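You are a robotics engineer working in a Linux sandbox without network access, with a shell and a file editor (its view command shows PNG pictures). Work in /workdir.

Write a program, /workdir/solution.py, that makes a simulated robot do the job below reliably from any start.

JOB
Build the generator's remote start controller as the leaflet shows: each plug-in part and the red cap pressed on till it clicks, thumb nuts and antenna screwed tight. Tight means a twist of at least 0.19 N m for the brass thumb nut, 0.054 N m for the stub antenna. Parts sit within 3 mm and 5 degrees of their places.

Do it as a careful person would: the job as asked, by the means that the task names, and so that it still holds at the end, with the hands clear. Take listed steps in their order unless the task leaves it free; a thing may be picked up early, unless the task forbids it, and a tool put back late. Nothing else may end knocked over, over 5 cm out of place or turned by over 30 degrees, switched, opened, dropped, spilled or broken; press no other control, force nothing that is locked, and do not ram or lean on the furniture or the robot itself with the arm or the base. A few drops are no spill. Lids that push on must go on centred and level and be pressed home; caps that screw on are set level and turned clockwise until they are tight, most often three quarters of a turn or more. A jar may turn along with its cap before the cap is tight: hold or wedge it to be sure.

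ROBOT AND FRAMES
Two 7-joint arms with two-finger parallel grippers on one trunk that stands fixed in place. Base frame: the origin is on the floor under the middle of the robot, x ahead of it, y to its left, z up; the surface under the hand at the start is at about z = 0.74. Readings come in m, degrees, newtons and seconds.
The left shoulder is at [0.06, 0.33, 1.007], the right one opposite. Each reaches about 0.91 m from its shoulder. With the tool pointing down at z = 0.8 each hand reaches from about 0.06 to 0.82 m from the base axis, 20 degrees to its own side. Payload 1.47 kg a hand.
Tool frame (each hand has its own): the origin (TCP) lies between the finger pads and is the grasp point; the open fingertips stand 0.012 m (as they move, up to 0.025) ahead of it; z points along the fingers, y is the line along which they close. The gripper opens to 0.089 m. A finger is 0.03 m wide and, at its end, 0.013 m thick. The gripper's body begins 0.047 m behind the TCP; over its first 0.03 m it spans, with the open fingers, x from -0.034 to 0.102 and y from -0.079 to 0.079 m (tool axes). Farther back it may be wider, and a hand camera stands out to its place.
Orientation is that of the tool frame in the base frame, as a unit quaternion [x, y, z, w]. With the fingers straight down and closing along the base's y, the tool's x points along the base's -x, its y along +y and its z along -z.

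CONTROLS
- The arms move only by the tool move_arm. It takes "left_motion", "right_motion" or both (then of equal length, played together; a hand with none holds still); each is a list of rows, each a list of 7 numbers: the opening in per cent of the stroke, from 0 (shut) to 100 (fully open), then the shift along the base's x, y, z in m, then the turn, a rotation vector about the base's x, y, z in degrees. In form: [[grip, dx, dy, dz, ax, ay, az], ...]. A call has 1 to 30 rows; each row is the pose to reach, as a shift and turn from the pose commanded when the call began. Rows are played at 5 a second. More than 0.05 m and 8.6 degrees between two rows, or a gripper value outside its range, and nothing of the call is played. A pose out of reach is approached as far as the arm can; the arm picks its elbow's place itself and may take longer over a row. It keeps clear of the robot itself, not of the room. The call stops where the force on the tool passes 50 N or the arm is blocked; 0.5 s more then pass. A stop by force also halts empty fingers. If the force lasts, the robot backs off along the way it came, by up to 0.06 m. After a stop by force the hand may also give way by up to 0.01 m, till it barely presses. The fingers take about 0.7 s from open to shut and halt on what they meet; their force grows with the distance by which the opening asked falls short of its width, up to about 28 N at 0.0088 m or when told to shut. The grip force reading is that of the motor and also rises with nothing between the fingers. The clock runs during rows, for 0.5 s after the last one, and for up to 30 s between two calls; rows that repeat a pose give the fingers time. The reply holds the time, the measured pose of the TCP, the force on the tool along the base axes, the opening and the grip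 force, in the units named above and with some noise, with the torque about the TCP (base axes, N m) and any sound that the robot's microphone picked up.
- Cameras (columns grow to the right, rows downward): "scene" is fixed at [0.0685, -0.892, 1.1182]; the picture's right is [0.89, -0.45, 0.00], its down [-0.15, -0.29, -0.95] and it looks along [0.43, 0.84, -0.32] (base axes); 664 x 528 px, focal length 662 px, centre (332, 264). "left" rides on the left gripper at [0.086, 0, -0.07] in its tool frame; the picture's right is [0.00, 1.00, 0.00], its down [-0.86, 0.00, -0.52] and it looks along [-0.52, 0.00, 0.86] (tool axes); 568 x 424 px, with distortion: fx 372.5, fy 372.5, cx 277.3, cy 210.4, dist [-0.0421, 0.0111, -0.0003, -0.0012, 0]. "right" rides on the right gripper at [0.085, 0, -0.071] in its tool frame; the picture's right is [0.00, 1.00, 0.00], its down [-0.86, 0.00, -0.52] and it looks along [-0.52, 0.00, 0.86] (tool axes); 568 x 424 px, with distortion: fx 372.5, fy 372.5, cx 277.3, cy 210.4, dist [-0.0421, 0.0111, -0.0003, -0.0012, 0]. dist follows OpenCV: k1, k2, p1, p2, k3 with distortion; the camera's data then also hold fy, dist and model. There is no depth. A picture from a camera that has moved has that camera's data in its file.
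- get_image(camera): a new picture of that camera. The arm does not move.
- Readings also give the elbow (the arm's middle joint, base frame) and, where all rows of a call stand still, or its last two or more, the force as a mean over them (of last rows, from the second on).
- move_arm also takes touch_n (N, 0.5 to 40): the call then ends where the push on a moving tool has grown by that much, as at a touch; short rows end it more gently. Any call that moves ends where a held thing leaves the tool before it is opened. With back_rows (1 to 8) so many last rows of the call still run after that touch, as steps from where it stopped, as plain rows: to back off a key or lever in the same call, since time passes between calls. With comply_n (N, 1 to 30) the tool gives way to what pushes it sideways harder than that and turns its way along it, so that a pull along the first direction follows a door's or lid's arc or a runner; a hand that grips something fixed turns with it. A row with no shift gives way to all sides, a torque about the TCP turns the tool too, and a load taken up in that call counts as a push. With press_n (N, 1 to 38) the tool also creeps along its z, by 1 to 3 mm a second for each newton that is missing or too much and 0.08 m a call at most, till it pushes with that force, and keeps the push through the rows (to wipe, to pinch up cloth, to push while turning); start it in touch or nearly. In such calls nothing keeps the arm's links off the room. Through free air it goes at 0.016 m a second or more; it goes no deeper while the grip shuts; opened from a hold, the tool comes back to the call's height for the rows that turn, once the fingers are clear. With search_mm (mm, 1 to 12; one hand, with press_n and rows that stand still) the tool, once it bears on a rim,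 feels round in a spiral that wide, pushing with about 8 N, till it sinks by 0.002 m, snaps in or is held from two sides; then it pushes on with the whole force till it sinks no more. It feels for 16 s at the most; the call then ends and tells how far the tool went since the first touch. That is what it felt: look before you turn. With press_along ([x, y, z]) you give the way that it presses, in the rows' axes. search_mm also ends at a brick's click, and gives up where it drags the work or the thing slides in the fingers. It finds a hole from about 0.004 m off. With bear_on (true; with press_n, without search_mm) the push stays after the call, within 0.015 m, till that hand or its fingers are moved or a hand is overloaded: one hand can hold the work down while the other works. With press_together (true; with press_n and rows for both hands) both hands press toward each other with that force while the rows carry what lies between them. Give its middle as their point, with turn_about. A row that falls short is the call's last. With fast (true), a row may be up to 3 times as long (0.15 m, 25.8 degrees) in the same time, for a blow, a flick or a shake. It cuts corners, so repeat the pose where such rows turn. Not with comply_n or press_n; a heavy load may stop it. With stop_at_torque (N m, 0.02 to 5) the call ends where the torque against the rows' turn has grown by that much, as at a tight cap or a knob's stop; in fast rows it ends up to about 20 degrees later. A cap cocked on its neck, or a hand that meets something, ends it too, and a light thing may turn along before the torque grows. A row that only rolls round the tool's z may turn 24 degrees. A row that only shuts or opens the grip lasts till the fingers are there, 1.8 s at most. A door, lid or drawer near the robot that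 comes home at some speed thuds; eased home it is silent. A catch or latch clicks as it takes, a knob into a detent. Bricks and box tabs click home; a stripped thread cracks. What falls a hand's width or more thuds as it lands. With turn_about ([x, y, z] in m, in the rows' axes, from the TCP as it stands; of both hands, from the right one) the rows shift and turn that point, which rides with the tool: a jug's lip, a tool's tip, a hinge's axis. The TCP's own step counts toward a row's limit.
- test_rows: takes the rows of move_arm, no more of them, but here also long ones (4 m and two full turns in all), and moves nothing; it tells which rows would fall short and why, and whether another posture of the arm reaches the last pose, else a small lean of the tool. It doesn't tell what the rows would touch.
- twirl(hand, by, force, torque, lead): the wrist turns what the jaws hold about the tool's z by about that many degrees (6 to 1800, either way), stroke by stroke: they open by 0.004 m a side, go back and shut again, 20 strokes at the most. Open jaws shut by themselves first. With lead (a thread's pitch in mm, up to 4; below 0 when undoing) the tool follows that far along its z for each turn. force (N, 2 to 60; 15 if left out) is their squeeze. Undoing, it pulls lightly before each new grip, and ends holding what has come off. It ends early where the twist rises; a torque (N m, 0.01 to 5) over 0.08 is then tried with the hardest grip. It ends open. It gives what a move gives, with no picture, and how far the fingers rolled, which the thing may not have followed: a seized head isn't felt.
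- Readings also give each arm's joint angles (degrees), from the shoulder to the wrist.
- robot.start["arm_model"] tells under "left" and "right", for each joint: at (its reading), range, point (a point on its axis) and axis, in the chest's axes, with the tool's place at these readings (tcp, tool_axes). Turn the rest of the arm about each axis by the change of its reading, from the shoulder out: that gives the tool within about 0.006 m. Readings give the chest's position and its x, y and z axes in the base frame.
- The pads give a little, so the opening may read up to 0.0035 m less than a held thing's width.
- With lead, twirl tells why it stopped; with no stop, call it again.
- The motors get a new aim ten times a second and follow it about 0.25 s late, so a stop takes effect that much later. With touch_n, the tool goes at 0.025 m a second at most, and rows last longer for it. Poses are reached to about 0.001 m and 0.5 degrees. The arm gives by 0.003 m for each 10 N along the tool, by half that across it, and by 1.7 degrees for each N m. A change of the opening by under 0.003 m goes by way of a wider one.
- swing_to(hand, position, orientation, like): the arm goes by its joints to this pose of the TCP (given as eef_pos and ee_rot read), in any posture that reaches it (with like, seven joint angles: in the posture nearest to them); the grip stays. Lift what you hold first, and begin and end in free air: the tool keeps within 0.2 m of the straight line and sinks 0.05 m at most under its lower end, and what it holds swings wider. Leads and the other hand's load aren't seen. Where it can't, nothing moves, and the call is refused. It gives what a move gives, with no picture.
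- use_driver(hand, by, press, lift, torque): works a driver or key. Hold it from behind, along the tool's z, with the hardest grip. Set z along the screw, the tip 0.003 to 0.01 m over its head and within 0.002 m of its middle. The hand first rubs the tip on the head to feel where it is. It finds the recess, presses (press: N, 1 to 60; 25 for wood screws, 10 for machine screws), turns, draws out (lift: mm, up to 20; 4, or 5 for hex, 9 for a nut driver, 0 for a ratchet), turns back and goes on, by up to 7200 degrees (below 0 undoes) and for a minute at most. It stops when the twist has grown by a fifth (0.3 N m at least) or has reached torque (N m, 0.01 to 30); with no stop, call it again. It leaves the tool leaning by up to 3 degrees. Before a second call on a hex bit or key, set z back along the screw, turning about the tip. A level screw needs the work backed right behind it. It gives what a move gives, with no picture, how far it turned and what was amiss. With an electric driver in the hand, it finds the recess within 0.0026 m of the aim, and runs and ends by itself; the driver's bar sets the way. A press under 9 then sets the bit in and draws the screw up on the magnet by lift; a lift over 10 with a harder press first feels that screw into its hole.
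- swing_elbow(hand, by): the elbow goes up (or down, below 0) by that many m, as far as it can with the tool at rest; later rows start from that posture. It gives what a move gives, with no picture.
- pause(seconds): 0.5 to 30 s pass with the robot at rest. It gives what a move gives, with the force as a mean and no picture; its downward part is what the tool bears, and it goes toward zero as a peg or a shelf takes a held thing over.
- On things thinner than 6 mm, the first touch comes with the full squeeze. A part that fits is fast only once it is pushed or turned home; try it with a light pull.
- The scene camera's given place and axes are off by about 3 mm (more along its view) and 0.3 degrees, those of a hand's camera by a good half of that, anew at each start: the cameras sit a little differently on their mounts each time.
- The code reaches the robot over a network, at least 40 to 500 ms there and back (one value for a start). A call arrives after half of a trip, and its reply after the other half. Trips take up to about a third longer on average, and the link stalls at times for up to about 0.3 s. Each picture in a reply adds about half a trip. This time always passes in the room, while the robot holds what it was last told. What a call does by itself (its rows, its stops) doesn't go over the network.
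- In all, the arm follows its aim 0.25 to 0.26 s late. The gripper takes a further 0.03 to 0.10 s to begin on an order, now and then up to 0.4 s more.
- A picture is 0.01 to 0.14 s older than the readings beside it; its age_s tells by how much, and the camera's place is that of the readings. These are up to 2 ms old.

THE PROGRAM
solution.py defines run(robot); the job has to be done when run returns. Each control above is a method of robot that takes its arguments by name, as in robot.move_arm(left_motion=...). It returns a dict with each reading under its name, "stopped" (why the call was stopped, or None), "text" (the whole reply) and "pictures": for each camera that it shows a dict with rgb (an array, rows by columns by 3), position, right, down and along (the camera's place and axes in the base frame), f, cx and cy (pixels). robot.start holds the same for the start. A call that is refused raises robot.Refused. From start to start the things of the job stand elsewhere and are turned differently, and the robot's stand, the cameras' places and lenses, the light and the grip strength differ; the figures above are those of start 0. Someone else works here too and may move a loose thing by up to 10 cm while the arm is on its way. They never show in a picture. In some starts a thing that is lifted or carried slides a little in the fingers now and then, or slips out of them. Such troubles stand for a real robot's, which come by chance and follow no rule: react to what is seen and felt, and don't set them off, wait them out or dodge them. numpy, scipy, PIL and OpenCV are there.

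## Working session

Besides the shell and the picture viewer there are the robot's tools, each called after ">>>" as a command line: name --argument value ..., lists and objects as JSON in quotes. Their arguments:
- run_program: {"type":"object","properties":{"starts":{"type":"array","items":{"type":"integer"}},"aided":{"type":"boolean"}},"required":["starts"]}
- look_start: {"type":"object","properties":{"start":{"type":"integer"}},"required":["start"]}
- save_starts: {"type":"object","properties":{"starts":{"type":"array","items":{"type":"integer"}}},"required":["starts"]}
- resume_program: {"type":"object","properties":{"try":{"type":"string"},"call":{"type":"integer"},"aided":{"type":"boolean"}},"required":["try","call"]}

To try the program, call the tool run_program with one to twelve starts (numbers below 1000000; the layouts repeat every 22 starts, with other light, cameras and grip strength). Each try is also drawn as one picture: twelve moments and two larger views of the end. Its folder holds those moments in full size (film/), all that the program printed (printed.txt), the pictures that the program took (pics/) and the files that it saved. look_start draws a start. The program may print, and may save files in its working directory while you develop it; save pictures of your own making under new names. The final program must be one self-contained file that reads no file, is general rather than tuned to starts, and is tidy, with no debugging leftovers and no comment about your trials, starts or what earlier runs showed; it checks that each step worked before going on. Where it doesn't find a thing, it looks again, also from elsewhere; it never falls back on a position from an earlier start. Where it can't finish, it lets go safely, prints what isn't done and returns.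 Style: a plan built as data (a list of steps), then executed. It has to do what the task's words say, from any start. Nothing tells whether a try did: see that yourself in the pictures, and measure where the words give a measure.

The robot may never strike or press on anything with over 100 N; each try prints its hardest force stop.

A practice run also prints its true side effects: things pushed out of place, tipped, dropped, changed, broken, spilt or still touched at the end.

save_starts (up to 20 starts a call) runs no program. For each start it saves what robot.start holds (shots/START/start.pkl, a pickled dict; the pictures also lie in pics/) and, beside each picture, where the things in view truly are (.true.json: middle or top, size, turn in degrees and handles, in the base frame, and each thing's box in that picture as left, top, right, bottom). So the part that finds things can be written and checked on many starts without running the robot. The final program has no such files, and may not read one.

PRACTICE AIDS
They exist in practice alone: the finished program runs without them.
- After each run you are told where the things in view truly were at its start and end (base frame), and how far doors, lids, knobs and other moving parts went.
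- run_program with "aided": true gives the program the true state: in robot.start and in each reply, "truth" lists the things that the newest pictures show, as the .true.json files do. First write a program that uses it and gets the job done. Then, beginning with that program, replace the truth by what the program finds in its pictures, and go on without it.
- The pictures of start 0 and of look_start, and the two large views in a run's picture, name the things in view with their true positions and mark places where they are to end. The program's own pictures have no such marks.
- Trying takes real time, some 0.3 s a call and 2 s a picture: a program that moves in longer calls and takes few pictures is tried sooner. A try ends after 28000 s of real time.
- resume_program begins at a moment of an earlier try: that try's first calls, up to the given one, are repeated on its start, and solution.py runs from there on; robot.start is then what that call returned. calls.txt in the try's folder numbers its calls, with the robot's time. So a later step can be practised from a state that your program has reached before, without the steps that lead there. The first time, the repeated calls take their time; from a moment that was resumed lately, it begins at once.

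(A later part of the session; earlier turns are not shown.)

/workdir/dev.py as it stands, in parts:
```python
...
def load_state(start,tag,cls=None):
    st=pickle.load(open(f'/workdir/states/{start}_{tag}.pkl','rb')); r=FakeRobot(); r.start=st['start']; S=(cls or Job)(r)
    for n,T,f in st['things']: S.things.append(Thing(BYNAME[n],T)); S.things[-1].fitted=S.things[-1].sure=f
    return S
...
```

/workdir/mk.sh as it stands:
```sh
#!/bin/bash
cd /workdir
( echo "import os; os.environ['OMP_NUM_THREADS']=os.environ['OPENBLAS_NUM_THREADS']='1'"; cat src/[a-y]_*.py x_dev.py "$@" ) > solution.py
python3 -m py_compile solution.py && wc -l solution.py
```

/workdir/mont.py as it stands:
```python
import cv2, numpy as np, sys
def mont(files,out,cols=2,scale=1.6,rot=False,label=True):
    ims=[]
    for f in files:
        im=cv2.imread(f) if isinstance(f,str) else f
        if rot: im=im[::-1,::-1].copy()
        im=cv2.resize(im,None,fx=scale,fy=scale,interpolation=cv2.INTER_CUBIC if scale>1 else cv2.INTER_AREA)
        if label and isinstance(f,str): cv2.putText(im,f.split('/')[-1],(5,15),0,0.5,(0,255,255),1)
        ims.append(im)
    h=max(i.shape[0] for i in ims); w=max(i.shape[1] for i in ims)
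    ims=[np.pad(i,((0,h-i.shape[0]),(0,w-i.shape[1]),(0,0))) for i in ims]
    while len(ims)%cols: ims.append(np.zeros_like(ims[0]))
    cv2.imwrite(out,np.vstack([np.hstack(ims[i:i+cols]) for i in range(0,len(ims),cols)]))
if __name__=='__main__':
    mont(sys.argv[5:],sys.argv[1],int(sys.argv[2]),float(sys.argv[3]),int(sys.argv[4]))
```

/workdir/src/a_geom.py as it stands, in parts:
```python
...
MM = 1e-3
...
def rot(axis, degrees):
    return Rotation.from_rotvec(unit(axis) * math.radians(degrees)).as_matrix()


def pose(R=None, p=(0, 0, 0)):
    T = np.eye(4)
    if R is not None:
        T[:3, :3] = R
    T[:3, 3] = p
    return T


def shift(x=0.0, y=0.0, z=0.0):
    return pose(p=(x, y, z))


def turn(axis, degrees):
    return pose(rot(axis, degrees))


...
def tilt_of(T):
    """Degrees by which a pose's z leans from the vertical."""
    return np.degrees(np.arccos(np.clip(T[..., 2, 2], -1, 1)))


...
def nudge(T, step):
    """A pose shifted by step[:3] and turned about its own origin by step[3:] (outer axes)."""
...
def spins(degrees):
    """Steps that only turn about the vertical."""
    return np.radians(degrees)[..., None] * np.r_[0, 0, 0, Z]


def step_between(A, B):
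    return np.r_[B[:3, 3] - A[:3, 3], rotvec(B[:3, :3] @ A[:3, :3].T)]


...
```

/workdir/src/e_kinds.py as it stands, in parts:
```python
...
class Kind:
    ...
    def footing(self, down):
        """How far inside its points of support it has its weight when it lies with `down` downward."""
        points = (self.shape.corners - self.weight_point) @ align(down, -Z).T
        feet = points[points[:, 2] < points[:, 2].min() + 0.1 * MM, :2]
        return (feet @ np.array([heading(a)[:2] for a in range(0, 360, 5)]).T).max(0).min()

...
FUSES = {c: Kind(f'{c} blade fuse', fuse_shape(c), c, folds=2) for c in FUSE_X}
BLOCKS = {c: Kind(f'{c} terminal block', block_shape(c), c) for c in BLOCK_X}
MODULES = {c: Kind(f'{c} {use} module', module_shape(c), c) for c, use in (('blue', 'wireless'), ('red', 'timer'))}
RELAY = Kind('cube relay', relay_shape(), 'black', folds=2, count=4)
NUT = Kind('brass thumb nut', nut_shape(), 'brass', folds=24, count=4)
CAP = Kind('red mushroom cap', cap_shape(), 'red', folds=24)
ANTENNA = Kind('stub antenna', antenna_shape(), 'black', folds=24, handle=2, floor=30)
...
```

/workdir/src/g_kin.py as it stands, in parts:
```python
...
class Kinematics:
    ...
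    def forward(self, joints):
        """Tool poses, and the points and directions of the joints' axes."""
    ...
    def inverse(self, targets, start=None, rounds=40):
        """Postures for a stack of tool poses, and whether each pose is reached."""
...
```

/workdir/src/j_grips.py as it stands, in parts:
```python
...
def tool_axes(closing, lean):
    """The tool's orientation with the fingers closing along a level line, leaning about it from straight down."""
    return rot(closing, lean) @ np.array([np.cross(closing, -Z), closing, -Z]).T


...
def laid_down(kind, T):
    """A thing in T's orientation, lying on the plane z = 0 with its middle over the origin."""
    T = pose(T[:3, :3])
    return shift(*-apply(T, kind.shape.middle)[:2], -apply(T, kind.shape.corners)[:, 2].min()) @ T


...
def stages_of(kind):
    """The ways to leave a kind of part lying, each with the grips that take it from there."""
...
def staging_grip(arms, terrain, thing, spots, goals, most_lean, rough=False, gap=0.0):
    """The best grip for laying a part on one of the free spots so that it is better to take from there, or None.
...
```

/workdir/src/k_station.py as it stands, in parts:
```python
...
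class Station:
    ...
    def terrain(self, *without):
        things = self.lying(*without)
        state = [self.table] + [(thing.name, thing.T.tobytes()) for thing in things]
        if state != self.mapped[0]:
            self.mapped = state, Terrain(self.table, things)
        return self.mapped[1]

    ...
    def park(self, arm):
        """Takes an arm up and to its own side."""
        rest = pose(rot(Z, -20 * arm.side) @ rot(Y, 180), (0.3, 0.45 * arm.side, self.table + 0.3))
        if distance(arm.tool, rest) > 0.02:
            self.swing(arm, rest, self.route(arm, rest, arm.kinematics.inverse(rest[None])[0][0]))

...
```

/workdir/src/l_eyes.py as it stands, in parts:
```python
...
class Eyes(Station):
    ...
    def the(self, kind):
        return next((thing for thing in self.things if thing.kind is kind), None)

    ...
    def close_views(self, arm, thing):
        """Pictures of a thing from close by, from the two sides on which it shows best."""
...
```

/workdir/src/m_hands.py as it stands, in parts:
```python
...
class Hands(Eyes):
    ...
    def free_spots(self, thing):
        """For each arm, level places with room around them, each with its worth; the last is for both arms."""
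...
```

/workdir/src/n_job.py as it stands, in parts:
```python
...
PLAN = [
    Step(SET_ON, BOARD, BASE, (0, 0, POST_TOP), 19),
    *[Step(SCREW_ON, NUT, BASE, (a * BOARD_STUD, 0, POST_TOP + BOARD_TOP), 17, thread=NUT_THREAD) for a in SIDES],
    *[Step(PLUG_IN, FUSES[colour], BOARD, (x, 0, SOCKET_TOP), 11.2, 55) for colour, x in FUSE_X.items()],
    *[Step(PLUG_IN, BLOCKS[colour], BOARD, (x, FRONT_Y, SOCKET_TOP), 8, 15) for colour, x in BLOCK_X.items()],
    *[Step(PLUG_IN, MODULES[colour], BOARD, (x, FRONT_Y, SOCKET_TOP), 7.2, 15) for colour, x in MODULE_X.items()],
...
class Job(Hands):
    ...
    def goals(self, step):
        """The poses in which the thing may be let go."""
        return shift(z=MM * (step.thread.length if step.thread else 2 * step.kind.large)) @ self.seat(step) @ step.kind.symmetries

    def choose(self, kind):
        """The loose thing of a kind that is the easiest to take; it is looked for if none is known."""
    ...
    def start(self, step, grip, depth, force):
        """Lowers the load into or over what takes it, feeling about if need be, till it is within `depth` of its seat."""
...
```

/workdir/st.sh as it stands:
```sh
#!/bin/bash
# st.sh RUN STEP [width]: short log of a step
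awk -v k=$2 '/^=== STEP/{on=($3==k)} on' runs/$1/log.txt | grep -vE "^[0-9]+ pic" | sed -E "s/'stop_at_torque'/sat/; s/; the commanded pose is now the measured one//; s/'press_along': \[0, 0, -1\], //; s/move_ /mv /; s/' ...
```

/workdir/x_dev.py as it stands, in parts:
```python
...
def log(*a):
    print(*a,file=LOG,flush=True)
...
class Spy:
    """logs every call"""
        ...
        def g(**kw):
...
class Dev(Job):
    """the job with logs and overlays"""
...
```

```bash
cd /workdir; grep -h -A3 "REFUSED" runs/02[2-7]*/log.txt | cut -c1-330 | grep -E "REFUSED|reach" | sed -E 's/ F \[.*\] g [0-9.]+ [0-9.]+//' | cut -c1-260 | head -20; cat > t29.py <<'E'
from dev import *
S=load_state(149,'s2'); arm=S.right
T=pose(tool_axes(Y,0),(0.5,0,0.8)); q=arm.kinematics.inverse(np.array([T,nudge(T,spins(20))]))[0]; print(q)
thing=S.choose(PLAN[3].kind)
def fake(arm,poses):
    q,ok=arm.kinematics.inverse(np.array(poses)); _,P,_=arm.kinematics.forward(q); print(poses[0][:3,3],poses[0][:3,2],q[0].round(),ok,'\n',P[0].round(3)); return 1
S.look_from=fake
S.close_views(arm,thing)
E
python3 t29.py
```

```text
413 swing_to REFUSED it found no way there; nothing moved
545 swing_to REFUSED it found no way there; nothing moved
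602 swing_to REFUSED it found no way there; nothing moved
894 swing_to REFUSED it found no way there; nothing moved
416 swing_to REFUSED it found no way there; nothing moved
499 swing_to REFUSED it found no way there; nothing moved
555 swing_to REFUSED it found no way there; nothing moved
789 swing_to REFUSED it found no way there; nothing moved
373 swing_to REFUSED it found no way there; nothing moved
389 swing_to REFUSED it found no way there; nothing moved
405 swing_to REFUSED it found no way there; nothing moved
421 swing_to REFUSED it found no way there; nothing moved
437 swing_to REFUSED it found no way there; nothing moved
702 swing_to REFUSED it found no way there; nothing moved
779 swing_to REFUSED it found no way there; nothing moved
382 swing_to REFUSED it found no way there; nothing moved
502 swing_to REFUSED it found no way there; nothing moved
624 swing_to REFUSED it found no way there; nothing moved
770 swing_to REFUSED it found no way there; nothing moved
428 swing_to REFUSED it found no way there; nothing moved
[[   5.485   32.951   34.886  107.935  -25.203   46.936 -126.349]
 [   5.487   32.951   34.886  107.936  -25.202   46.935 -146.348]]
[ 0.147 -0.324  0.873] [ 0.24   0.018 -0.971] [ -66. -110.    6.  175.   23.  130.  120.] [False False False False False False False False False False False False False False False  True False False False False False False False False False False False False
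 False  True  True False False False False False False False  True False False False False False False False False False  True False  True False False False False False
  True False False  True  True False False False False False  True False False  True  True False  True  True  True False False False  True  True  True  True  True  True
  True False False  True  True  True  True  True  True  True  True  True  True  True  True  True  True  True  True  True  True] 
 [[ 0.06  -0.33   1.007]
 [ 0.06  -0.33   1.007]
 [-0.05  -0.078  0.907]
 [-0.052 -0.059  0.956]
 [ 0.07  -0.309  1.17 ]
 [ 0.07  -0.309  1.17 ]
 [ 0.121 -0.337  1.062]]
```

```bash
cd /workdir; cp -r src old/src_c; cat > x_t8.py <<'E'
@guarded
def run(robot):
    spy=Spy(robot); spy.first=robot.start; S=Dev(spy); S.table=0.74
    for a in S.arms: S.park(a)
    arm=S.right; sh=arm.kinematics.shoulder
    def probe(arm,T,tag):
        q,ok=arm.kinematics.inverse(T[None]); st=step_between(arm.tool,T)
        r=robot.test_rows(**{arm.name+'_motion':[[50,*st[:3].tolist(),*np.degrees(st[3:]).tolist()]]})
        txt=' '.join(l for l in r['text'].split('\n') if l.strip() and not l.startswith(('left_','right_','chest','time_s')))
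        log('PROBE',tag,'ik',bool(ok[0]),q[0].round().astype(int).tolist(),txt)
    for r_,tilt,yaw in itertools.product((0.13,0.165,0.2,0.24),(0,-25,25),(0,90,180,270)):
        R=rot(Y,tilt)@rot(Z,yaw)@tool_axes(Y,0)
        probe(arm,pose(R,(sh[0]+r_,sh[1],0.77)),(r_,tilt,yaw))
    for x,y,tilt in itertools.product((0.23,0.36,0.5),(-0.12,-0.2,-0.28),(0,-40)):
        R=rot(X,tilt)@tool_axes(Y,0)
        probe(S.left,pose(R,(x,y,0.78)),('L',x,y,tilt,R[:,2].round(1).tolist()))
        R=rot(X,-tilt)@tool_axes(Y,0)
        if tilt: probe(S.left,pose(R,(x,y,0.78)),('L',x,y,-tilt,R[:,2].round(1).tolist()))
E
./mk.sh x_t8.py
```

```text
2544 solution.py
```

>>> run_program --starts '[149]' --aided true

```text
start 149: the program ran to its end; ended at 34 s after 77 calls; force stops 0; side effects: none; picture: runs/028_start149/film.png
truly, at the start (base frame, m): circuit board middle [0.312, 0.278, 0.755], turned -170.0 degrees; clear cover middle [0.565, 0.0, 0.785], turned -90.0 degrees; cube relay middle [0.31, -0.502, 0.76], turned 14.0 degrees; cube relay middle [0.342, -0.203, 0.76], turned -89.0 degrees; cube relay middle [0.587, -0.187, 0.76], turned 99.0 degrees; cube relay middle [0.242, -0.481, 0.76], turned 105.0 degrees; yellow blade fuse middle [0.225, -0.318, 0.744], turned 83.0 degrees; green blade fuse middle [0.416, -0.484, 0.744], turned -116.0 degrees; red blade fuse middle [0.573, -0.413, 0.744], turned 115.0 degrees; blue blade fuse middle [0.518, -0.286, 0.744], turned 39.0 degrees; green terminal block middle [0.504, -0.44, 0.753], turned 76.0 degrees; orange terminal block middle [0.224, -0.206, 0.753], turned 18.0 degrees; blue wireless module middle [0.584, -0.278, 0.75], turned 61.0 degrees; red timer module middle [0.273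, -0.161, 0.762], turned 111.0 degrees; stub antenna middle [0.532, 0.369, 0.8], turned -89.0 degrees; red mushroom cap middle [0.498, 0.154, 0.752], turned 117.0 degrees
truly, at the end (base frame, m): circuit board middle [0.312, 0.278, 0.755], turned -170.0 degrees; clear cover middle [0.565, 0.0, 0.785], turned -90.0 degrees; cube relay middle [0.31, -0.502, 0.76], turned 14.0 degrees; cube relay middle [0.342, -0.203, 0.76], turned -89.0 degrees; cube relay middle [0.587, -0.187, 0.76], turned 99.0 degrees; cube relay middle [0.242, -0.481, 0.76], turned 105.0 degrees; yellow blade fuse middle [0.225, -0.318, 0.744], turned 83.0 degrees; green blade fuse middle [0.416, -0.484, 0.744], turned -116.0 degrees; red blade fuse middle [0.573, -0.413, 0.744], turned 115.0 degrees; blue blade fuse middle [0.518, -0.286, 0.744], turned 39.0 degrees; green terminal block middle [0.504, -0.44, 0.753], turned 76.0 degrees; orange terminal block middle [0.224, -0.206, 0.753], turned 18.0 degrees; blue wireless module middle [0.584, -0.278, 0.75], turned 61.0 degrees; red timer module middle [0.273, -0.161, 0.762], turned 111.0 degrees; stub antenna middle [0.532, 0.369, 0.8], turned -89.0 degrees; red mushroom cap middle [0.498, 0.154, 0.752], turned 117.0 degrees
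```

```bash
cd /workdir; grep PROBE runs/028_start149/log.txt | head -2 | cut -c1-500; grep PROBE runs/028_start149/log.txt | sed -E 's/PROBE //; s/, / /g; s/another posture of the arm reaches the last pose/OTHER/; s/the arm would meet/MEET/; s/nothing moved[.;]?//; s/row 1//g; s/(left|right) hand//' | cut -c1-175
```

```text
PROBE (0.13, 0, 0) ik False [8, -110, 10, 175, 8, 102, -177] right hand would fall short: row 1 (row 1: the arm would meet the robot's body; short by 0.101 m and 7.0 degrees; no clear posture reaches the last pose from here; it does with the tool turned by [0.0, 30.0, 0.0] degrees about the base axes)
PROBE (0.13, 0, 90) ik False [8, -110, 10, 175, 8, 102, 93] right hand would fall short: row 1 (row 1: the arm would meet the robot's body; short by 0.094 m and 21.0 degrees; no clear posture reaches the last pose from here)
(0.13 0 0) ik False [8 -110 10 175 8 102 -177]  would fall short:  (: MEET the robot's body; short by 0.101 m and 7.0 degrees; no clear posture reaches the last pose from here
(0.13 0 90) ik False [8 -110 10 175 8 102 93]  would fall short:  (: MEET the robot's body; short by 0.094 m and 21.0 degrees; no clear posture reaches the last pose from here
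(0.13 0 180) ik False [8 -110 10 175 8 102 3]  would fall short:  (: MEET the robot's body; short by 0.084 m and 42.0 degrees; no clear posture reaches the last pose from here
(0.13 0 270) ik False [8 -110 10 175 8 102 -87]  would fall short:  (: MEET the robot's body; short by 0.137 m and 48.0 degrees; no clear posture reaches the last pose from he
(0.13 -25 0) ik False [169 -110 56 175 19 172 -43]  would fall short:  (: MEET the robot's body; short by 0.154 m and 16.0 degrees; no clear posture reaches the last pose from
(0.13 -25 90) ik False [169 -110 56 175 19 172 -133]  would fall short:  (: MEET the robot's body; short by 0.156 m and 37.0 degrees; no clear posture reaches the last pose fr
(0.13 -25 180) ik False [169 -110 56 175 19 172 137]  would fall short:  (: MEET the robot's body; short by 0.154 m and 78.0 degrees; no clear posture reaches the last pose fr
(0.13 -25 270) ik False [169 -110 56 175 19 172 47]  would fall short:  (: MEET the robot's body; short by 0.142 m and 51.0 degrees; no clear posture reaches the last pose fro
(0.13 25 0) ik True [-28 -24 35 174 18 53 167]  would fall short:  (: MEET the robot's body; short by 0.007 m and 1.0 degrees; no clear posture reaches the last pose from here
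(0.13 25 90) ik True [-28 -24 35 174 18 53 77]  would fall short:  (: MEET the robot's body; short by 0.023 m and 5.0 degrees; no clear posture reaches the last pose from here
(0.13 25 180) ik True [-28 -24 35 174 18 53 -13] every row is in reach
(0.13 25 270) ik True [-28 -24 35 174 18 53 -103]  would fall short:  (: MEET the robot's body; short by 0.152 m and 54.0 degrees; no clear posture reaches the last pose from 
(0.165 0 0) ik False [1 -89 44 175 46 77 169]  would fall short:  (: MEET the robot's body; short by 0.071 m and 5.0 degrees; no clear posture reaches the last pose from here;
(0.165 0 90) ik False [1 -91 45 175 46 78 79]  would fall short:  (: MEET the robot's body; short by 0.066 m and 15.0 degrees; OTHER)
(0.165 0 180) ik False [1 -91 45 175 46 78 -11]  would fall short:  (: MEET the robot's body; short by 0.049 m and 25.0 degrees; OTHER)
(0.165 0 270) ik False [1 -89 44 175 46 77 -101]  would fall short:  (: MEET the robot's body; short by 0.122 m and 44.0 degrees; OTHER)
(0.165 -25 0) ik False [67 -110 -29 175 -61 127 -129]  would fall short:  (: joint 4 7 at its end (1 is at the shoulder); short by 0.131 m and 14.0 degrees; no clear posture r
(0.165 -25 90) ik False [68 -110 -29 175 -60 128 141]  would fall short:  (: MEET the robot's body; short by 0.135 m and 33.0 degrees; no clear posture reaches the last pose f
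(0.165 -25 180) ik False [67 -110 -29 175 -61 127 50]  would fall short:  (: MEET the robot's body; short by 0.139 m and 74.0 degrees; no clear posture reaches the last pose f
(0.165 -25 270) ik False [66 -110 -30 175 -61 127 -40]  would fall short:  (: MEET the robot's body; short by 0.133 m and 49.0 degrees; no clear posture reaches the last pose 
(0.165 25 0) ik False [-32 -15 35 168 11 51 171] every row is in reach
(0.165 25 90) ik True [-32 -15 35 168 11 51 81] every row is in reach
(0.165 25 180) ik True [-32 -15 35 168 11 51 -9] every row is in reach
(0.165 25 270) ik True [-32 -15 35 168 11 51 -99]  would fall short:  (: joint 2 7 at its end (1 is at the shoulder); short by 0.065 m and 24.0 degrees; OTHER)
(0.2 0 0) ik False [-20 -35 36 175 38 33 158]  would fall short:  (: MEET the robot's body; short by 0.025 m and 2.0 degrees; OTHER)
(0.2 0 90) ik False [-20 -35 36 175 38 33 68] every row is in reach
(0.2 0 180) ik False [-20 -35 36 175 38 33 -22] every row is in reach
(0.2 0 270) ik False [-20 -35 36 175 38 33 -112]  would fall short:  (: MEET the robot's body; short by 0.12 m and 44.0 degrees; OTHER)
(0.2 -25 0) ik False [-169 -110 -77 175 -33 172 63]  would fall short:  (: MEET the robot's body; short by 0.124 m and 14.0 degrees; no clear posture reaches the last pose fro
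(0.2 -25 90) ik False [-169 -110 -77 175 -34 172 -27]  would fall short:  (: MEET the robot's body; short by 0.121 m and 30.0 degrees; no clear posture reaches the last pose f
(0.2 -25 180) ik False [-169 -110 -77 175 -34 172 -117]  would fall short:  (: MEET the robot's body; short by 0.125 m and 67.0 degrees; no clear posture reaches the last pose
(0.2 -25 270) ik False [-169 -110 -77 175 -33 172 154]  would fall short:  (: MEET the robot's body; short by 0.13 m and 49.0 degrees; no clear posture reaches the last pose f
(0.2 25 0) ik False [-34 -7 35 161 6 50 176] every row is in reach
(0.2 25 90) ik True [-34 -7 35 161 6 50 86] every row is in reach
(0.2 25 180) ik True [-34 -7 35 161 6 50 -4] every row is in reach
(0.2 25 270) ik True [-34 -7 35 161 6 50 -94]  would fall short:  (: joint 2 7 at its end (1 is at the shoulder); short by 0.065 m and 24.0 degrees; OTHER)
(0.24 0 0) ik True [-26 -20 35 174 28 25 162] every row is in reach
(0.24 0 90) ik True [-26 -20 35 174 28 25 72] every row is in reach
(0.24 0 180) ik True [-26 -20 35 174 28 25 -18] every row is in reach
(0.24 0 270) ik True [-26 -20 35 174 28 25 -108]  would fall short:  (: MEET the robot's body; short by 0.11 m and 41.0 degrees; OTHER)
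(0.24 -25 0) ik False [-33 -110 -11 175 2 89 163]  would fall short:  (: MEET the robot's body; short by 0.109 m and 12.0 degrees; OTHER)
(0.24 -25 90) ik False [-33 -110 -11 175 2 90 73]  would fall short:  (: MEET the robot's body; short by 0.099 m and 24.0 degrees; OTHER)
(0.24 -25 180) ik False [-33 -110 -11 175 2 90 -17]  would fall short:  (: MEET the robot's body; short by 0.103 m and 56.0 degrees; OTHER)
(0.24 -25 270) ik False [-33 -110 -11 175 2 90 -107]  would fall short:  (: MEET the robot's body; short by 0.121 m and 46.0 degrees; OTHER)
(0.24 25 0) ik False [-35 1 35 153 -1 51 -180] every row is in reach
(0.24 25 90) ik True [-35 1 35 153 -1 51 90] every row is in reach
(0.24 25 180) ik True [-35 1 35 153 -1 51 0] every row is in reach
(0.24 25 270) ik True [-35 1 35 153 -1 51 -90]  would fall short:  (: joint 2 7 at its end (1 is at the shoulder); short by 0.066 m and 25.0 degrees; OTHER)
('L' 0.23 -0.12 0 [0.0 0.0 -1.0]) ik True [34 24 35 125 -23 37 -95]  would fall short:  (: MEET the robot's body; short by 0.216 m and 7.0 degrees; OTHER)
('L' 0.23 -0.12 -40 [0.0 -0.6 -0.8]) ik True [34 21 35 132 138 8 106] every row is in reach
('L' 0.23 -0.12 40 [0.0 0.6 -0.8]) ik True [51 54 35 78 -32 98 -88]  would fall short:  (: MEET the robot's body; short by 0.303 m and 22.0 degrees; OTHER)
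('L' 0.23 -0.2 0 [0.0 0.0 -1.0]) ik True [41 37 35 106 -28 46 -89]  would fall short:  (: MEET the robot's body; short by 0.287 m and 8.0 degrees; OTHER)
('L' 0.23 -0.2 -40 [0.0 -0.6 -0.8]) ik True [32 35 37 137 -2 -21 -121] every row is in reach
('L' 0.23 -0.2 40 [0.0 0.6 -0.8]) ik False [68 78 33 36 -37 118 -97]  would fall short:  (: MEET the robot's body; short by 0.372 m and 24.0 degrees; no clear posture reaches 
('L' 0.23 -0.28 0 [0.0 0.0 -1.0]) ik True [49 50 35 83 -32 56 -88]  would fall short:  (: MEET the robot's body; short by 0.364 m and 10.0 degrees; no clear posture reaches th
('L' 0.23 -0.28 -40 [0.0 -0.6 -0.8]) ik True [44 42 34 119 23 -14 -140]  would fall short:  (: MEET the other arm; short by 0.037 m and 2.0 degrees; OTHER)
('L' 0.23 -0.28 40 [0.0 0.6 -0.8]) ik False [95 78 -61 38 -137 -76 58]  would fall short:  (: MEET the robot's body; short by 0.43 m and 25.0 degrees; no clear posture reaches
('L' 0.36 -0.12 0 [0.0 0.0 -1.0]) ik True [24 34 35 111 -27 44 -105]  would fall short:  (: MEET the robot's body; short by 0.125 m and 4.0 degrees; OTHER)
('L' 0.36 -0.12 -40 [0.0 -0.6 -0.8]) ik True [22 28 35 125 93 9 139] every row is in reach
('L' 0.36 -0.12 40 [0.0 0.6 -0.8]) ik True [47 65 35 57 -42 106 -101]  would fall short:  (: MEET the robot's body; short by 0.213 m and 15.0 degrees; OTHER)
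('L' 0.36 -0.2 0 [0.0 0.0 -1.0]) ik True [33 46 35 91 -31 53 -101]  would fall short:  (: MEET the robot's body; short by 0.198 m and 5.0 degrees; OTHER)
('L' 0.36 -0.2 -40 [0.0 -0.6 -0.8]) ik True [29 38 35 114 76 2 157] every row is in reach
('L' 0.36 -0.2 40 [0.0 0.6 -0.8]) ik False [81 112 16 36 -65 151 -162]  would fall short:  (: MEET the robot's body; short by 0.278 m and 18.0 degrees; no clear posture reache
('L' 0.36 -0.28 0 [0.0 0.0 -1.0]) ik True [44 60 35 64 -33 65 -101]  would fall short:  (: MEET the robot's body; short by 0.271 m and 7.0 degrees; OTHER)
('L' 0.36 -0.28 -40 [0.0 -0.6 -0.8]) ik True [35 47 33 105 30 0 -158] every row is in reach
('L' 0.36 -0.28 40 [0.0 0.6 -0.8]) ik False [69 90 -73 36 -131 -89 63]  would fall short:  (: MEET the other arm; short by 0.35 m and 21.0 degrees; no clear posture reaches th
('L' 0.5 -0.12 0 [0.0 0.0 -1.0]) ik True [20 50 35 85 -32 56 -117]  would fall short:  (: joint 7 at its end (1 is at the shoulder); short by 0.1 m and 3.0 degrees; OTHER)
('L' 0.5 -0.12 -40 [0.0 -0.6 -0.8]) ik False [10 42 35 110 45 15 172] every row is in reach
('L' 0.5 -0.12 40 [0.0 0.6 -0.8]) ik False [56 90 27 36 -53 122 -133]  would fall short:  (: joint 2 7 at its end (1 is at the shoulder); short by 0.147 m and 10.0 degrees; no
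('L' 0.5 -0.2 0 [0.0 0.0 -1.0]) ik True [32 63 35 60 -34 67 -116]  would fall short:  (: joint 7 at its end (1 is at the shoulder); short by 0.172 m and 5.0 degrees; OTHER)
('L' 0.5 -0.2 -40 [0.0 -0.6 -0.8]) ik True [18 50 34 98 27 13 -169] every row is in reach
('L' 0.5 -0.2 40 [0.0 0.6 -0.8]) ik False [74 81 -67 36 -136 -69 44]  would fall short:  (: joint 2 7 at its end (1 is at the shoulder); short by 0.211 m and 13.0 degrees; no 
('L' 0.5 -0.28 0 [0.0 0.0 -1.0]) ik False [52 85 30 36 -30 86 -123]  would fall short:  (: joint 7 at its end (1 is at the shoulder); short by 0.247 m and 6.0 degrees; no clea
('L' 0.5 -0.28 -40 [0.0 -0.6 -0.8]) ik True [26 60 34 81 6 17 -148]  would fall short:  (: joint 7 at its end (1 is at the shoulder); short by 0.006 m and 0.0 degrees; OTHER)
('L' 0.5 -0.28 40 [0.0 0.6 -0.8]) ik False [49 93 -80 36 -130 -87 63]  would fall short:  (: joint 7 at its end (1 is at the shoulder); short by 0.277 m and 15.0 degrees; no c
```

```bash
cd /workdir; ./st.sh 027_start146 19 200 | sed -E 's/ T \[[^]]*\]//' | grep -vE "mv . [0-9.]+ \{n: 1 " | head -24 | cut -c1-150; echo; ./st.sh 027_start148 0 200 | grep -E "INSPECT|TAKE|RECOVER|THERE|HOLD|RELEASE|HEIGHT|left the tool" | cut -c1-170
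```

```text
=== STEP 19 stub antenna cpu 1091
2213 swing r 4915.8  p [300 -449.6 1039.6] F [0.4 0 0.8] g 41.5 0.2
2214 swing l 4921.9  p [731.4 338.7 902.7] F [-0.1 -0.3 -0.6] g 43.2 0.0
2217 swing l 4928.4  p [766.4 342.3 908.4] F [-0.6 -1.1 0.3] g 43.2 0.1
INSPECT stub antenna at [764.0 339.0 800.0] tilt 0 moved 0.4 support 0.46 cpu 3 TRUTH d [-0.3 -0.2 0.5] tilt 0/0 yaw -1/-97
TAKE stub antenna left tilt 0 0 firm 1.69 slack 0.006 width 0.01 goal [495.18 -41.06 828.0] 0
2221 swing l 4944.2  p [299.7 449.9 1040.5] F [0.3 0.7 -0.1] g 22.1 0.1
RECOVER there is no clear way
2222 swing l 4947.3  p [734.8 355.2 902.8] F [0.2 0.5 -0.4] g 22.1 0.0
2225 swing l 4954.1  p [746.8 309.9 902.7] F [0.4 -0.5 0.3] g 22.1 0.0
INSPECT stub antenna at [765.0 338.0 800.0] tilt 0 moved 1.1 support 0.48 cpu 3 TRUTH d [0.7 -0.7 0.5] tilt 0/0 yaw 14/-97
TAKE stub antenna left tilt 0 0 firm 1.69 slack 0.006 width 0.01 goal [495.18 -41.06 828.0] 0
2228 swing l 4970.7  p [300 450.4 1040.2] F [-0.4 -0.1 0.9] g 22.1 0.0
RECOVER there is no clear way
2229 swing l 4977.1  p [731.5 338.1 902.6] F [-0.9 0.4 0.3] g 22.1 0.1
2232 swing l 4983.6  p [767.1 341.6 908.3] F [-0.6 -0.2 0.8] g 22.1 0.0
INSPECT stub antenna at [764.0 339.0 800.0] tilt 0 moved 1.1 support 0.48 cpu 4 TRUTH d [-0.4 -0.4 0.5] tilt 0/0 yaw 15/-97
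TAKE stub antenna left tilt 0 0 firm 1.69 slack 0.006 width 0.01 goal [495.18 -41.06 828.0] 0
2235 swing l 4999.1  p [300.1 450.3 1039.6] F [0.2 0.6 0.7] g 22.1 0.0
RECOVER there is no clear way
2236 swing l 5002.2  p [735.3 355.0 902.8] F [0.7 -0.7 0.6] g 22.1 0.0
2239 swing l 5009.1  p [747.0 309.5 903.3] F [0.3 -0.2 -0.3] g 22.1 0.0
INSPECT stub antenna at [764.0 339.0 800.0] tilt 0 moved 0.7 support 0.48 cpu 3 TRUTH d [0.4 -0.3 0.5] tilt 0/0 yaw -22/-97
TAKE stub antenna left tilt 0 0 firm 1.69 slack 0.006 width 0.01 goal [495.18 -41.06 828.0] 0

INSPECT circuit board at [484.0 441.0 755.0] tilt 0 moved 0.5 support 0.75 cpu 3 TRUTH d [-0.8 -0.2 0.0] tilt 0/0 yaw 95/95
TAKE circuit board left tilt 0 0 firm 1.2 slack 0.006 width 0.024 goal [494.44 49.56 770.0] 0
THERE False 0.08 TRUTH d [-32.8 37.8 0.0] tilt 0/0 yaw 95/94
RECOVER the circuit board is not where it was
INSPECT circuit board at [517.0 402.0 755.0] tilt 0 moved 0.4 support 0.74 cpu 3 TRUTH d [-0.4 -0.7 0.0] tilt 0/0 yaw 94/94
TAKE circuit board left tilt 0 0 firm 1.2 slack 0.006 width 0.026000000000000002 goal [494.44 49.56 770.0] 0
THERE True 0.62 TRUTH d [-0.4 -0.7 0.0] tilt 0/0 yaw 94/94
102 mv l 246.2 {touch_n: 15 n: 2 to: [0 0 0 45.0 0 0 0.0]} p [515.6 403.4 812.0] F [0 0.5 0.1] T [-0.01 0 0.0] g 0 23.6 STOP2: the held thing left the tool
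RECOVER the circuit board is not where it was
INSPECT circuit board at [517.0 402.0 755.0] tilt 0 moved 0.3 support 0.74 cpu 2 TRUTH d [-0.3 -1.0 -0.0] tilt 0/0 yaw 94/95
TAKE circuit board left tilt 0 0 firm 1.2 slack 0.006 width 0.026000000000000002 goal [494.44 49.56 770.0] 0
THERE True 0.61 TRUTH d [-0.3 -1.0 -0.0] tilt 0/0 yaw 94/95
HOLD [1.1 -0.4 -0.4 0 0.5 -0.1] 16264 0.9 0.48 TRUTH d [-0.2 -0.8 0.3] tilt 1/1 yaw -90/-90
HEIGHT 0.7 off [-0.   1.2]
HEIGHT 0.7 off [-0.   1.2]
HEIGHT 0.7 off [-0.   1.2]
RELEASE circuit board [494.43 50.77 768.66 0.12 -0.05 -90.04]
INSPECT circuit board at [494.0 51.0 783.0] tilt 0 moved 1.4 support 0.74 cpu 3 TRUTH d [-0.5 -0.4 0.0] tilt 0/0 yaw -90/-90
```

```bash
cd /workdir; ./st.sh 027_start148 10 200 | grep -E "INSPECT|TAKE|RECOVER|HOLD|left the tool" | sed -E 's/support.*TRUTH//; s/red timer module//; s/slack [0-9.]+ //' | cut -c1-110 | head -42;  ./st.sh 027_start148 3 200 | grep -E "INSPECT|TAKE|RECOVER|to: \[0 0 0 0 0 0" | sed -E 's/support.*TRUTH//; s/yellow blade fuse//; s/ T \[[^]]*\]//' | cut -c1-130 | head -14
```

```text
INSPECT  at [399.0 -152.0 750.0] tilt 180 moved 0.5  d [-0.5 0.3 0.4] tilt 180/180 yaw -167/-167
TAKE  left tilt 0 0 firm 0.9 width 0.037 goal [520 340 753.6] 180
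HOLD [-0.7 -0.4 0.4 -0.3 0.3 2.2] 932 1.9 0.56 TRUTH d [-0.2 0.6 -0.7] tilt 179/178 yaw -169/-170
INSPECT  at [520 339.0 750.0] tilt 180 moved 1.7  d [0 -0.8 0.4] tilt 180/180 yaw -167/-168
TAKE  left tilt 0 0 firm 1.1 width 0.044 goal [520 340 753.6] 180
HOLD [-0.5 -0.2 -0.1 1.3 -0.8 0.8] 887 1.4 0.41 TRUTH d [-0.7 -0.5 -0.4] tilt 179/179 yaw -168/-168
INSPECT  at [521.0 340 750.0] tilt 180 moved 1.1  d [-0.6 -0.4 0.4] tilt 180/180 yaw -167/-167
TAKE  left tilt 0 0 firm 1.08 width 0.044 goal [520 340 753.6] 180
HOLD [-1.3 -0.4 0.4 0.3 -0.3 0.5] 919 1.4 0.52 TRUTH d [-0.3 -1.6 -1.3] tilt 179/180 yaw 33/33
INSPECT  at [519.0 342.0 751.0] tilt 180 moved 1.1  d [-0.4 -0.5 0.8] tilt 180/180 yaw 33/33
TAKE  left tilt 0 0 firm 1.15 width 0.044 goal [520 340 753.6] 180
HOLD [-0.9 -0.5 1.3 -0.3 0.2 -0.0] 846 1.4 0.47 TRUTH d [-1.4 0 -0.9] tilt 180/179 yaw 33/33
INSPECT  at [522.0 340 750.0] tilt 180 moved 1.3  d [-0.2 -0.5 0.4] tilt 180/180 yaw 33/33
TAKE  left tilt 0 0 firm 0.83 width 0.037 goal [520 340 753.6] 180
HOLD [-0.5 -0.3 1.2 -0.9 -1.5 1.4] 939 1.1 0.5 TRUTH d [0.3 -1.9 -1.9] tilt 178/179 yaw 32/31
INSPECT  at [519.0 341.0 751.0] tilt 180 moved 2.1  d [-0.1 -0.8 0.7] tilt 180/180 yaw 32/32
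TAKE  left tilt 0 0 firm 1.11 width 0.037 goal [520 340 753.6] 180
HOLD [-1.5 -0.3 1.1 -0.1 -1.4 0.7] 856 1.4 0.59 TRUTH d [-1.1 0.7 -1.2] tilt 179/180 yaw 31/31
INSPECT  at [519.0 338.0 751.0] tilt 180 moved 2.5  d [0 0.1 0.7] tilt 180/180 yaw 32/32
TAKE  left tilt 0 0 firm 0.99 width 0.027 goal [520 340 753.6] 180
870 swing l 2432.3  p [521.6 341.6 802.5] F [-0.7 -0.1 -0.7] T [0.01 0 -0.04] g 0.1 22.7 stopped (left hand): 
RECOVER the left arm did not get where it was sent
RECOVER the  is not where it was
INSPECT  at [563.0 360 751.0] tilt 180 moved 0.6  d [-0.7 -0.3 0.6] tilt 180/180 yaw -102/-102
TAKE  left tilt 0 0 firm 1.1 width 0.044 goal [520 340 753.6] 180
HOLD [-1.3 -0.4 1.1 -0.6 -0.8 -0.1] 851 1.7 0.5 TRUTH d [0.3 1.0 -1.3] tilt 179/179 yaw -2/-2
INSPECT  at [519.0 339.0 751.0] tilt 180 moved 2.2  d [-0.2 -0.4 0.7] tilt 180/180 yaw -2/-2
TAKE  left tilt 0 0 firm 0.86 width 0.042 goal [520 340 753.6] 180
HOLD [0.2 -0.3 0.2 -0.1 -0.2 0.0] 920 1.1 0.51 TRUTH d [-0.1 -1.4 -0.1] tilt 180/179 yaw -2/-2
INSPECT  at [521.0 341.0 750.0] tilt 180 moved 0.1  d [-0.1 -0.5 0.4] tilt 180/180 yaw -3/-1
TAKE  left tilt 0 0 firm 0.74 width 0.041 goal [520 340 753.6] 180
HOLD [-0.2 -0.4 0 -0.1 -0.2 -1.1] 836 1.6 0.41 TRUTH d [-1.1 -1.2 -0.5] tilt 180/180 yaw -1/-1
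INSPECT  at [521.0 342.0 750.0] tilt 180 moved 1.0  d [0.4 -0.1 0.4] tilt 180/180 yaw -4/-4
TAKE  left tilt 0 0 firm 1.12 width 0.044 goal [520 340 753.6] 180
952 swing l 2707.9  p [519.7 340.1 800.8] F [0.2 -0.1 0.7] T [-0.03 0.02 -0.02] g 0 23.1 stopped (left hand): 
RECOVER the left arm did not get where it was sent
RECOVER the  is not where it was
INSPECT  at [455.0 254.0 751.0] tilt 180 moved 0.4  d [-0.1 -0.1 0.5] tilt 180/180 yaw -35/145
TAKE  left tilt 0 0 firm 1.13 width 0.044 goal [460 380 753.6] 180
HOLD [-0.5 0.7 -0.2 0.1 -15.1 -0.9] 922 1.2 0.28 TRUTH d [-1.5 -2.3 -1.8] tilt 165/169 yaw -33/145
INSPECT  at [462.0 382.0 750.0] tilt 180 moved 1.6  d [-0.1 0 0.4] tilt 180/180 yaw 144/144
TAKE  left tilt 0 0 firm 1.12 width 0.044 goal [460 380 753.6] 180
INSPECT  at [640 -346.0 744.0] tilt 86.9 moved 1.0  d [-0.2 0.6 0.1] tilt 87/87 yaw -25/-63
TAKE  right tilt 0 0 firm 0.76 slack 0.006 width 0.042 goal [545.92 -270.59 763.91] 87
331 mv r 1049.8 {n: 1 to: [0 0 0 0 0 0 0.0]} p [647.9 -349.4 767.6] F [0.2 -1.0 3.7] g 34.9 26.8
RECOVER the fingers did not close on the  as they should
INSPECT  at [640 -340 744.0] tilt 87.0 moved 6.0  d [-0.4 0.5 0.1] tilt 87/87 yaw -42/-64
TAKE  right tilt 0 0 firm 0.72 slack 0.006 width 0.042 goal [552.17 -278.84 763.66] 87
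346 mv r 1087.2 {n: 1 to: [0 0 0 0 0 0 0.0]} p [647.2 -344.1 767.3] F [0 -1.0 3.8] g 35.7 26.9
RECOVER the fingers did not close on the  as they should
INSPECT  at [639.0 -335.0 744.0] tilt 86.5 moved 5.2  d [0.4 -0.3 -0.2] tilt 87/87 yaw -45/-64
TAKE  right tilt 0 0 firm 0.62 slack 0.006 width 0.041 goal [543.6 -273.08 763.6] 87
362 mv r 1118.6 {n: 1 to: [0 0 0 0 0 0 0.0]} p [639.0 -336.0 768.5] F [-1.0 -0.3 2.8] g 23.4 26.8
RECOVER the fingers did not close on the  as they should
INSPECT  at [637.0 -326.0 744.0] tilt 86.2 moved 10  d [-0.2 0.2 0.1] tilt 86/87 yaw 37/-91
TAKE  right tilt 0 0 firm 1.05 slack 0.006 width 0.034 goal [543.9 -272.51 764.5] 86
```

```bash
cd /workdir; ./st.sh 027_start148 10 200 | grep -E "INSPECT|TAKE|RECOVER|left the tool" | sed -E 's/support.*TRUTH//; s/red timer module//; s/slack [0-9.]+ //' | cut -c1-110 | tail -9; cat > t30.py <<'E'
from dev import *
S=load_state(148,'s9'); step=PLAN[10]; thing=S.the(step.kind); goals=S.goals(step)
for k in [*MODULES.values(),*BLOCKS.values(),RELAY,FUSES['red'],NUT,CAP,ANTENNA]:
    print(k.name,[(round(tilt_of(r)),round(k.footing(r[2,:3]*-1)*1e3,1)) for r in k.rests],[(s.upright,round(tilt_of(s.T)),len(s.grips.widths)) for s in stages_of(k)])
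for yaw in (33,-2,-167):
  thing.T=shift(0.52,0.34,0.74)@laid_down(step.kind,turn(Z,yaw)@turn(X,180))
  for kw in [{},dict(gap=4*MM),dict(gap=8*MM),dict(gap=13*MM),dict(rough=True)]:
    t=time.time(); g=staging_grip(S.arms,S.terrain(thing),thing,S.free_spots(thing),goals,step.lean,**kw)
    print(yaw,kw,g and (g.arm.name,round(g.merit,2),round(g.firmness,2),g.slack,g.width,round(180-tilt_of(g.start@g.pose)),round(180-tilt_of(g.goal@g.pose)),round(tilt_of(g.goal))),round(time.time()-t,1))
E
python3 t30.py
```

```text
INSPECT  at [521.0 341.0 750.0] tilt 180 moved 0.6  d [-0.1 0 0.4] tilt 180/180 yaw 31/30
TAKE  left tilt 0 0 firm 0.74 width 0.026000000000000002 goal [480 460 753.6] 180
INSPECT  at [480 459.0 750.0] tilt 180 moved 0.8  d [-0.8 -0.3 0.5] tilt 180/180 yaw -110/70
TAKE  left tilt 40 61 firm 0.51 width 0.036000000000000004 goal [520 343.09 751.17] 79
INSPECT  at [520 340 752.0] tilt 78.6 moved 1.7  d [-0.3 -0.5 -0.2] tilt 79/79 yaw 180/-180
TAKE  left tilt 19 60 firm 1.58 width 0.036000000000000004 goal [480 460 747.3] 0
RECOVER the  could not be laid so as to be gripped
INSPECT  at [480 460 751.0] tilt 0 moved 2.0  d [-0.3 -0.4 0.6] tilt 0/0 yaw 140/140
TAKE  left tilt 0 0 firm 1.62 width 0.026000000000000002 goal [445.3 -15.28 784.2] 0
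blue wireless module [(0, np.float64(8.5)), (41, np.float64(2.3)), (41, np.float64(1.2)), (68, np.float64(0.7)), (70, np.float64(0.4)), (79, np.float64(3.4)), (79, np.float64(3.3)), (180, np.float64(4.8))] [(np.True_, 0, 416), (np.False_, 79, 1296), (np.False_, 79, 1280)]
red timer module [(0, np.float64(8.5)), (41, np.float64(1.9)), (41, np.float64(1.3)), (68, np.float64(0.7)), (68, np.float64(0.4)), (79, np.float64(3.2)), (79, np.float64(3.2)), (180, np.float64(7.2))] [(np.True_, 0, 416), (np.False_, 79, 1296), (np.False_, 79, 1280)]
green terminal block [(0, np.float64(3.6)), (90, np.float64(6.9)), (90, np.float64(6.9)), (90, np.float64(6.9)), (90, np.float64(6.9)), (173, np.float64(1.8))] [(np.True_, 0, 468), (np.False_, 90, 720), (np.False_, 90, 720), (np.False_, 90, 1336), (np.False_, 90, 1336)]
orange terminal block [(0, np.float64(3.6)), (90, np.float64(7.0)), (90, np.float64(7.0)), (90, np.float64(7.0)), (90, np.float64(7.0)), (173, np.float64(1.8))] [(np.True_, 0, 468), (np.False_, 90, 716), (np.False_, 90, 716), (np.False_, 90, 1046), (np.False_, 90, 1046)]
cube relay [(0, np.float64(7.5)), (90, np.float64(-12.4)), (90, np.float64(-12.4)), (180, np.float64(10.5))] [(np.True_, 0, 468), (np.False_, 90, 1308), (np.False_, 90, 1604)]
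red blade fuse [(0, np.float64(0.4)), (87, np.float64(7.7)), (90, np.float64(-7.5)), (180, np.float64(4.3))] [(np.False_, 87, 334), (np.False_, 90, 1106)]
brass thumb nut [(0, np.float64(6.8)), (41, np.float64(-0.0)), (90, np.float64(0.0)), (180, np.float64(11.7))] [(np.True_, 0, 840), (np.False_, 90, 290)]
red mushroom cap [(0, np.float64(10.0)), (54, np.float64(0.0)), (90, np.float64(0.0)), (180, np.float64(9.0))] [(np.True_, 0, 1080), (np.False_, 90, 646)]
stub antenna [(0, np.float64(7.0)), (93, np.float64(0.0)), (180, np.float64(4.0))] [(np.True_, 0, 1080), (np.False_, 93, 54)]
33 {} ('left', np.float64(2.45), np.float64(0.44), 0.006, np.float64(0.036000000000000004), 40, 61, 79) 4.5
33 {'gap': 0.004} ('left', np.float64(2.6), np.float64(0.31), 0.006, np.float64(0.036000000000000004), 40, 61, 79) 4.3
33 {'gap': 0.008} ('left', np.float64(2.6), np.float64(0.31), 0.006, np.float64(0.036000000000000004), 40, 61, 79) 4.2
33 {'gap': 0.013000000000000001} ('left', np.float64(2.6), np.float64(0.31), 0.006, np.float64(0.036000000000000004), 40, 61, 79) 3.8
33 {'rough': True} ('left', np.float64(1.09), np.float64(1.1), 0.006, np.float64(0.044), 0, 0, 180) 1.5
-2 {} ('left', np.float64(2.53), np.float64(0.33), 0.006, np.float64(0.036000000000000004), 60, 41, 79) 3.7
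-2 {'gap': 0.004} ('left', np.float64(2.64), np.float64(0.33), 0.006, np.float64(0.036000000000000004), 60, 41, 79) 3.5
-2 {'gap': 0.008} ('left', np.float64(2.64), np.float64(0.33), 0.006, np.float64(0.036000000000000004), 60, 41, 79) 3.8
-2 {'gap': 0.013000000000000001} ('left', np.float64(2.64), np.float64(0.33), 0.006, np.float64(0.036000000000000004), 60, 41, 79) 4.7
-2 {'rough': True} ('left', np.float64(1.08), np.float64(1.09), 0.006, np.float64(0.044), 0, 0, 180) 1.4
-167 {} ('left', np.float64(2.48), np.float64(0.22), 0.006, np.float64(0.036000000000000004), 60, 41, 79) 4.3
-167 {'gap': 0.004} ('left', np.float64(2.56), np.float64(0.32), 0.006, np.float64(0.036000000000000004), 40, 61, 79) 4.9
-167 {'gap': 0.008} ('left', np.float64(2.56), np.float64(0.32), 0.006, np.float64(0.036000000000000004), 40, 61, 79) 5.4
-167 {'gap': 0.013000000000000001} ('left', np.float64(2.56), np.float64(0.32), 0.006, np.float64(0.036000000000000004), 40, 61, 79) 5.3
-167 {'rough': True} ('left', np.float64(1.09), np.float64(1.1), 0.006, np.float64(0.044), 0, 0, 180) 1.5
```

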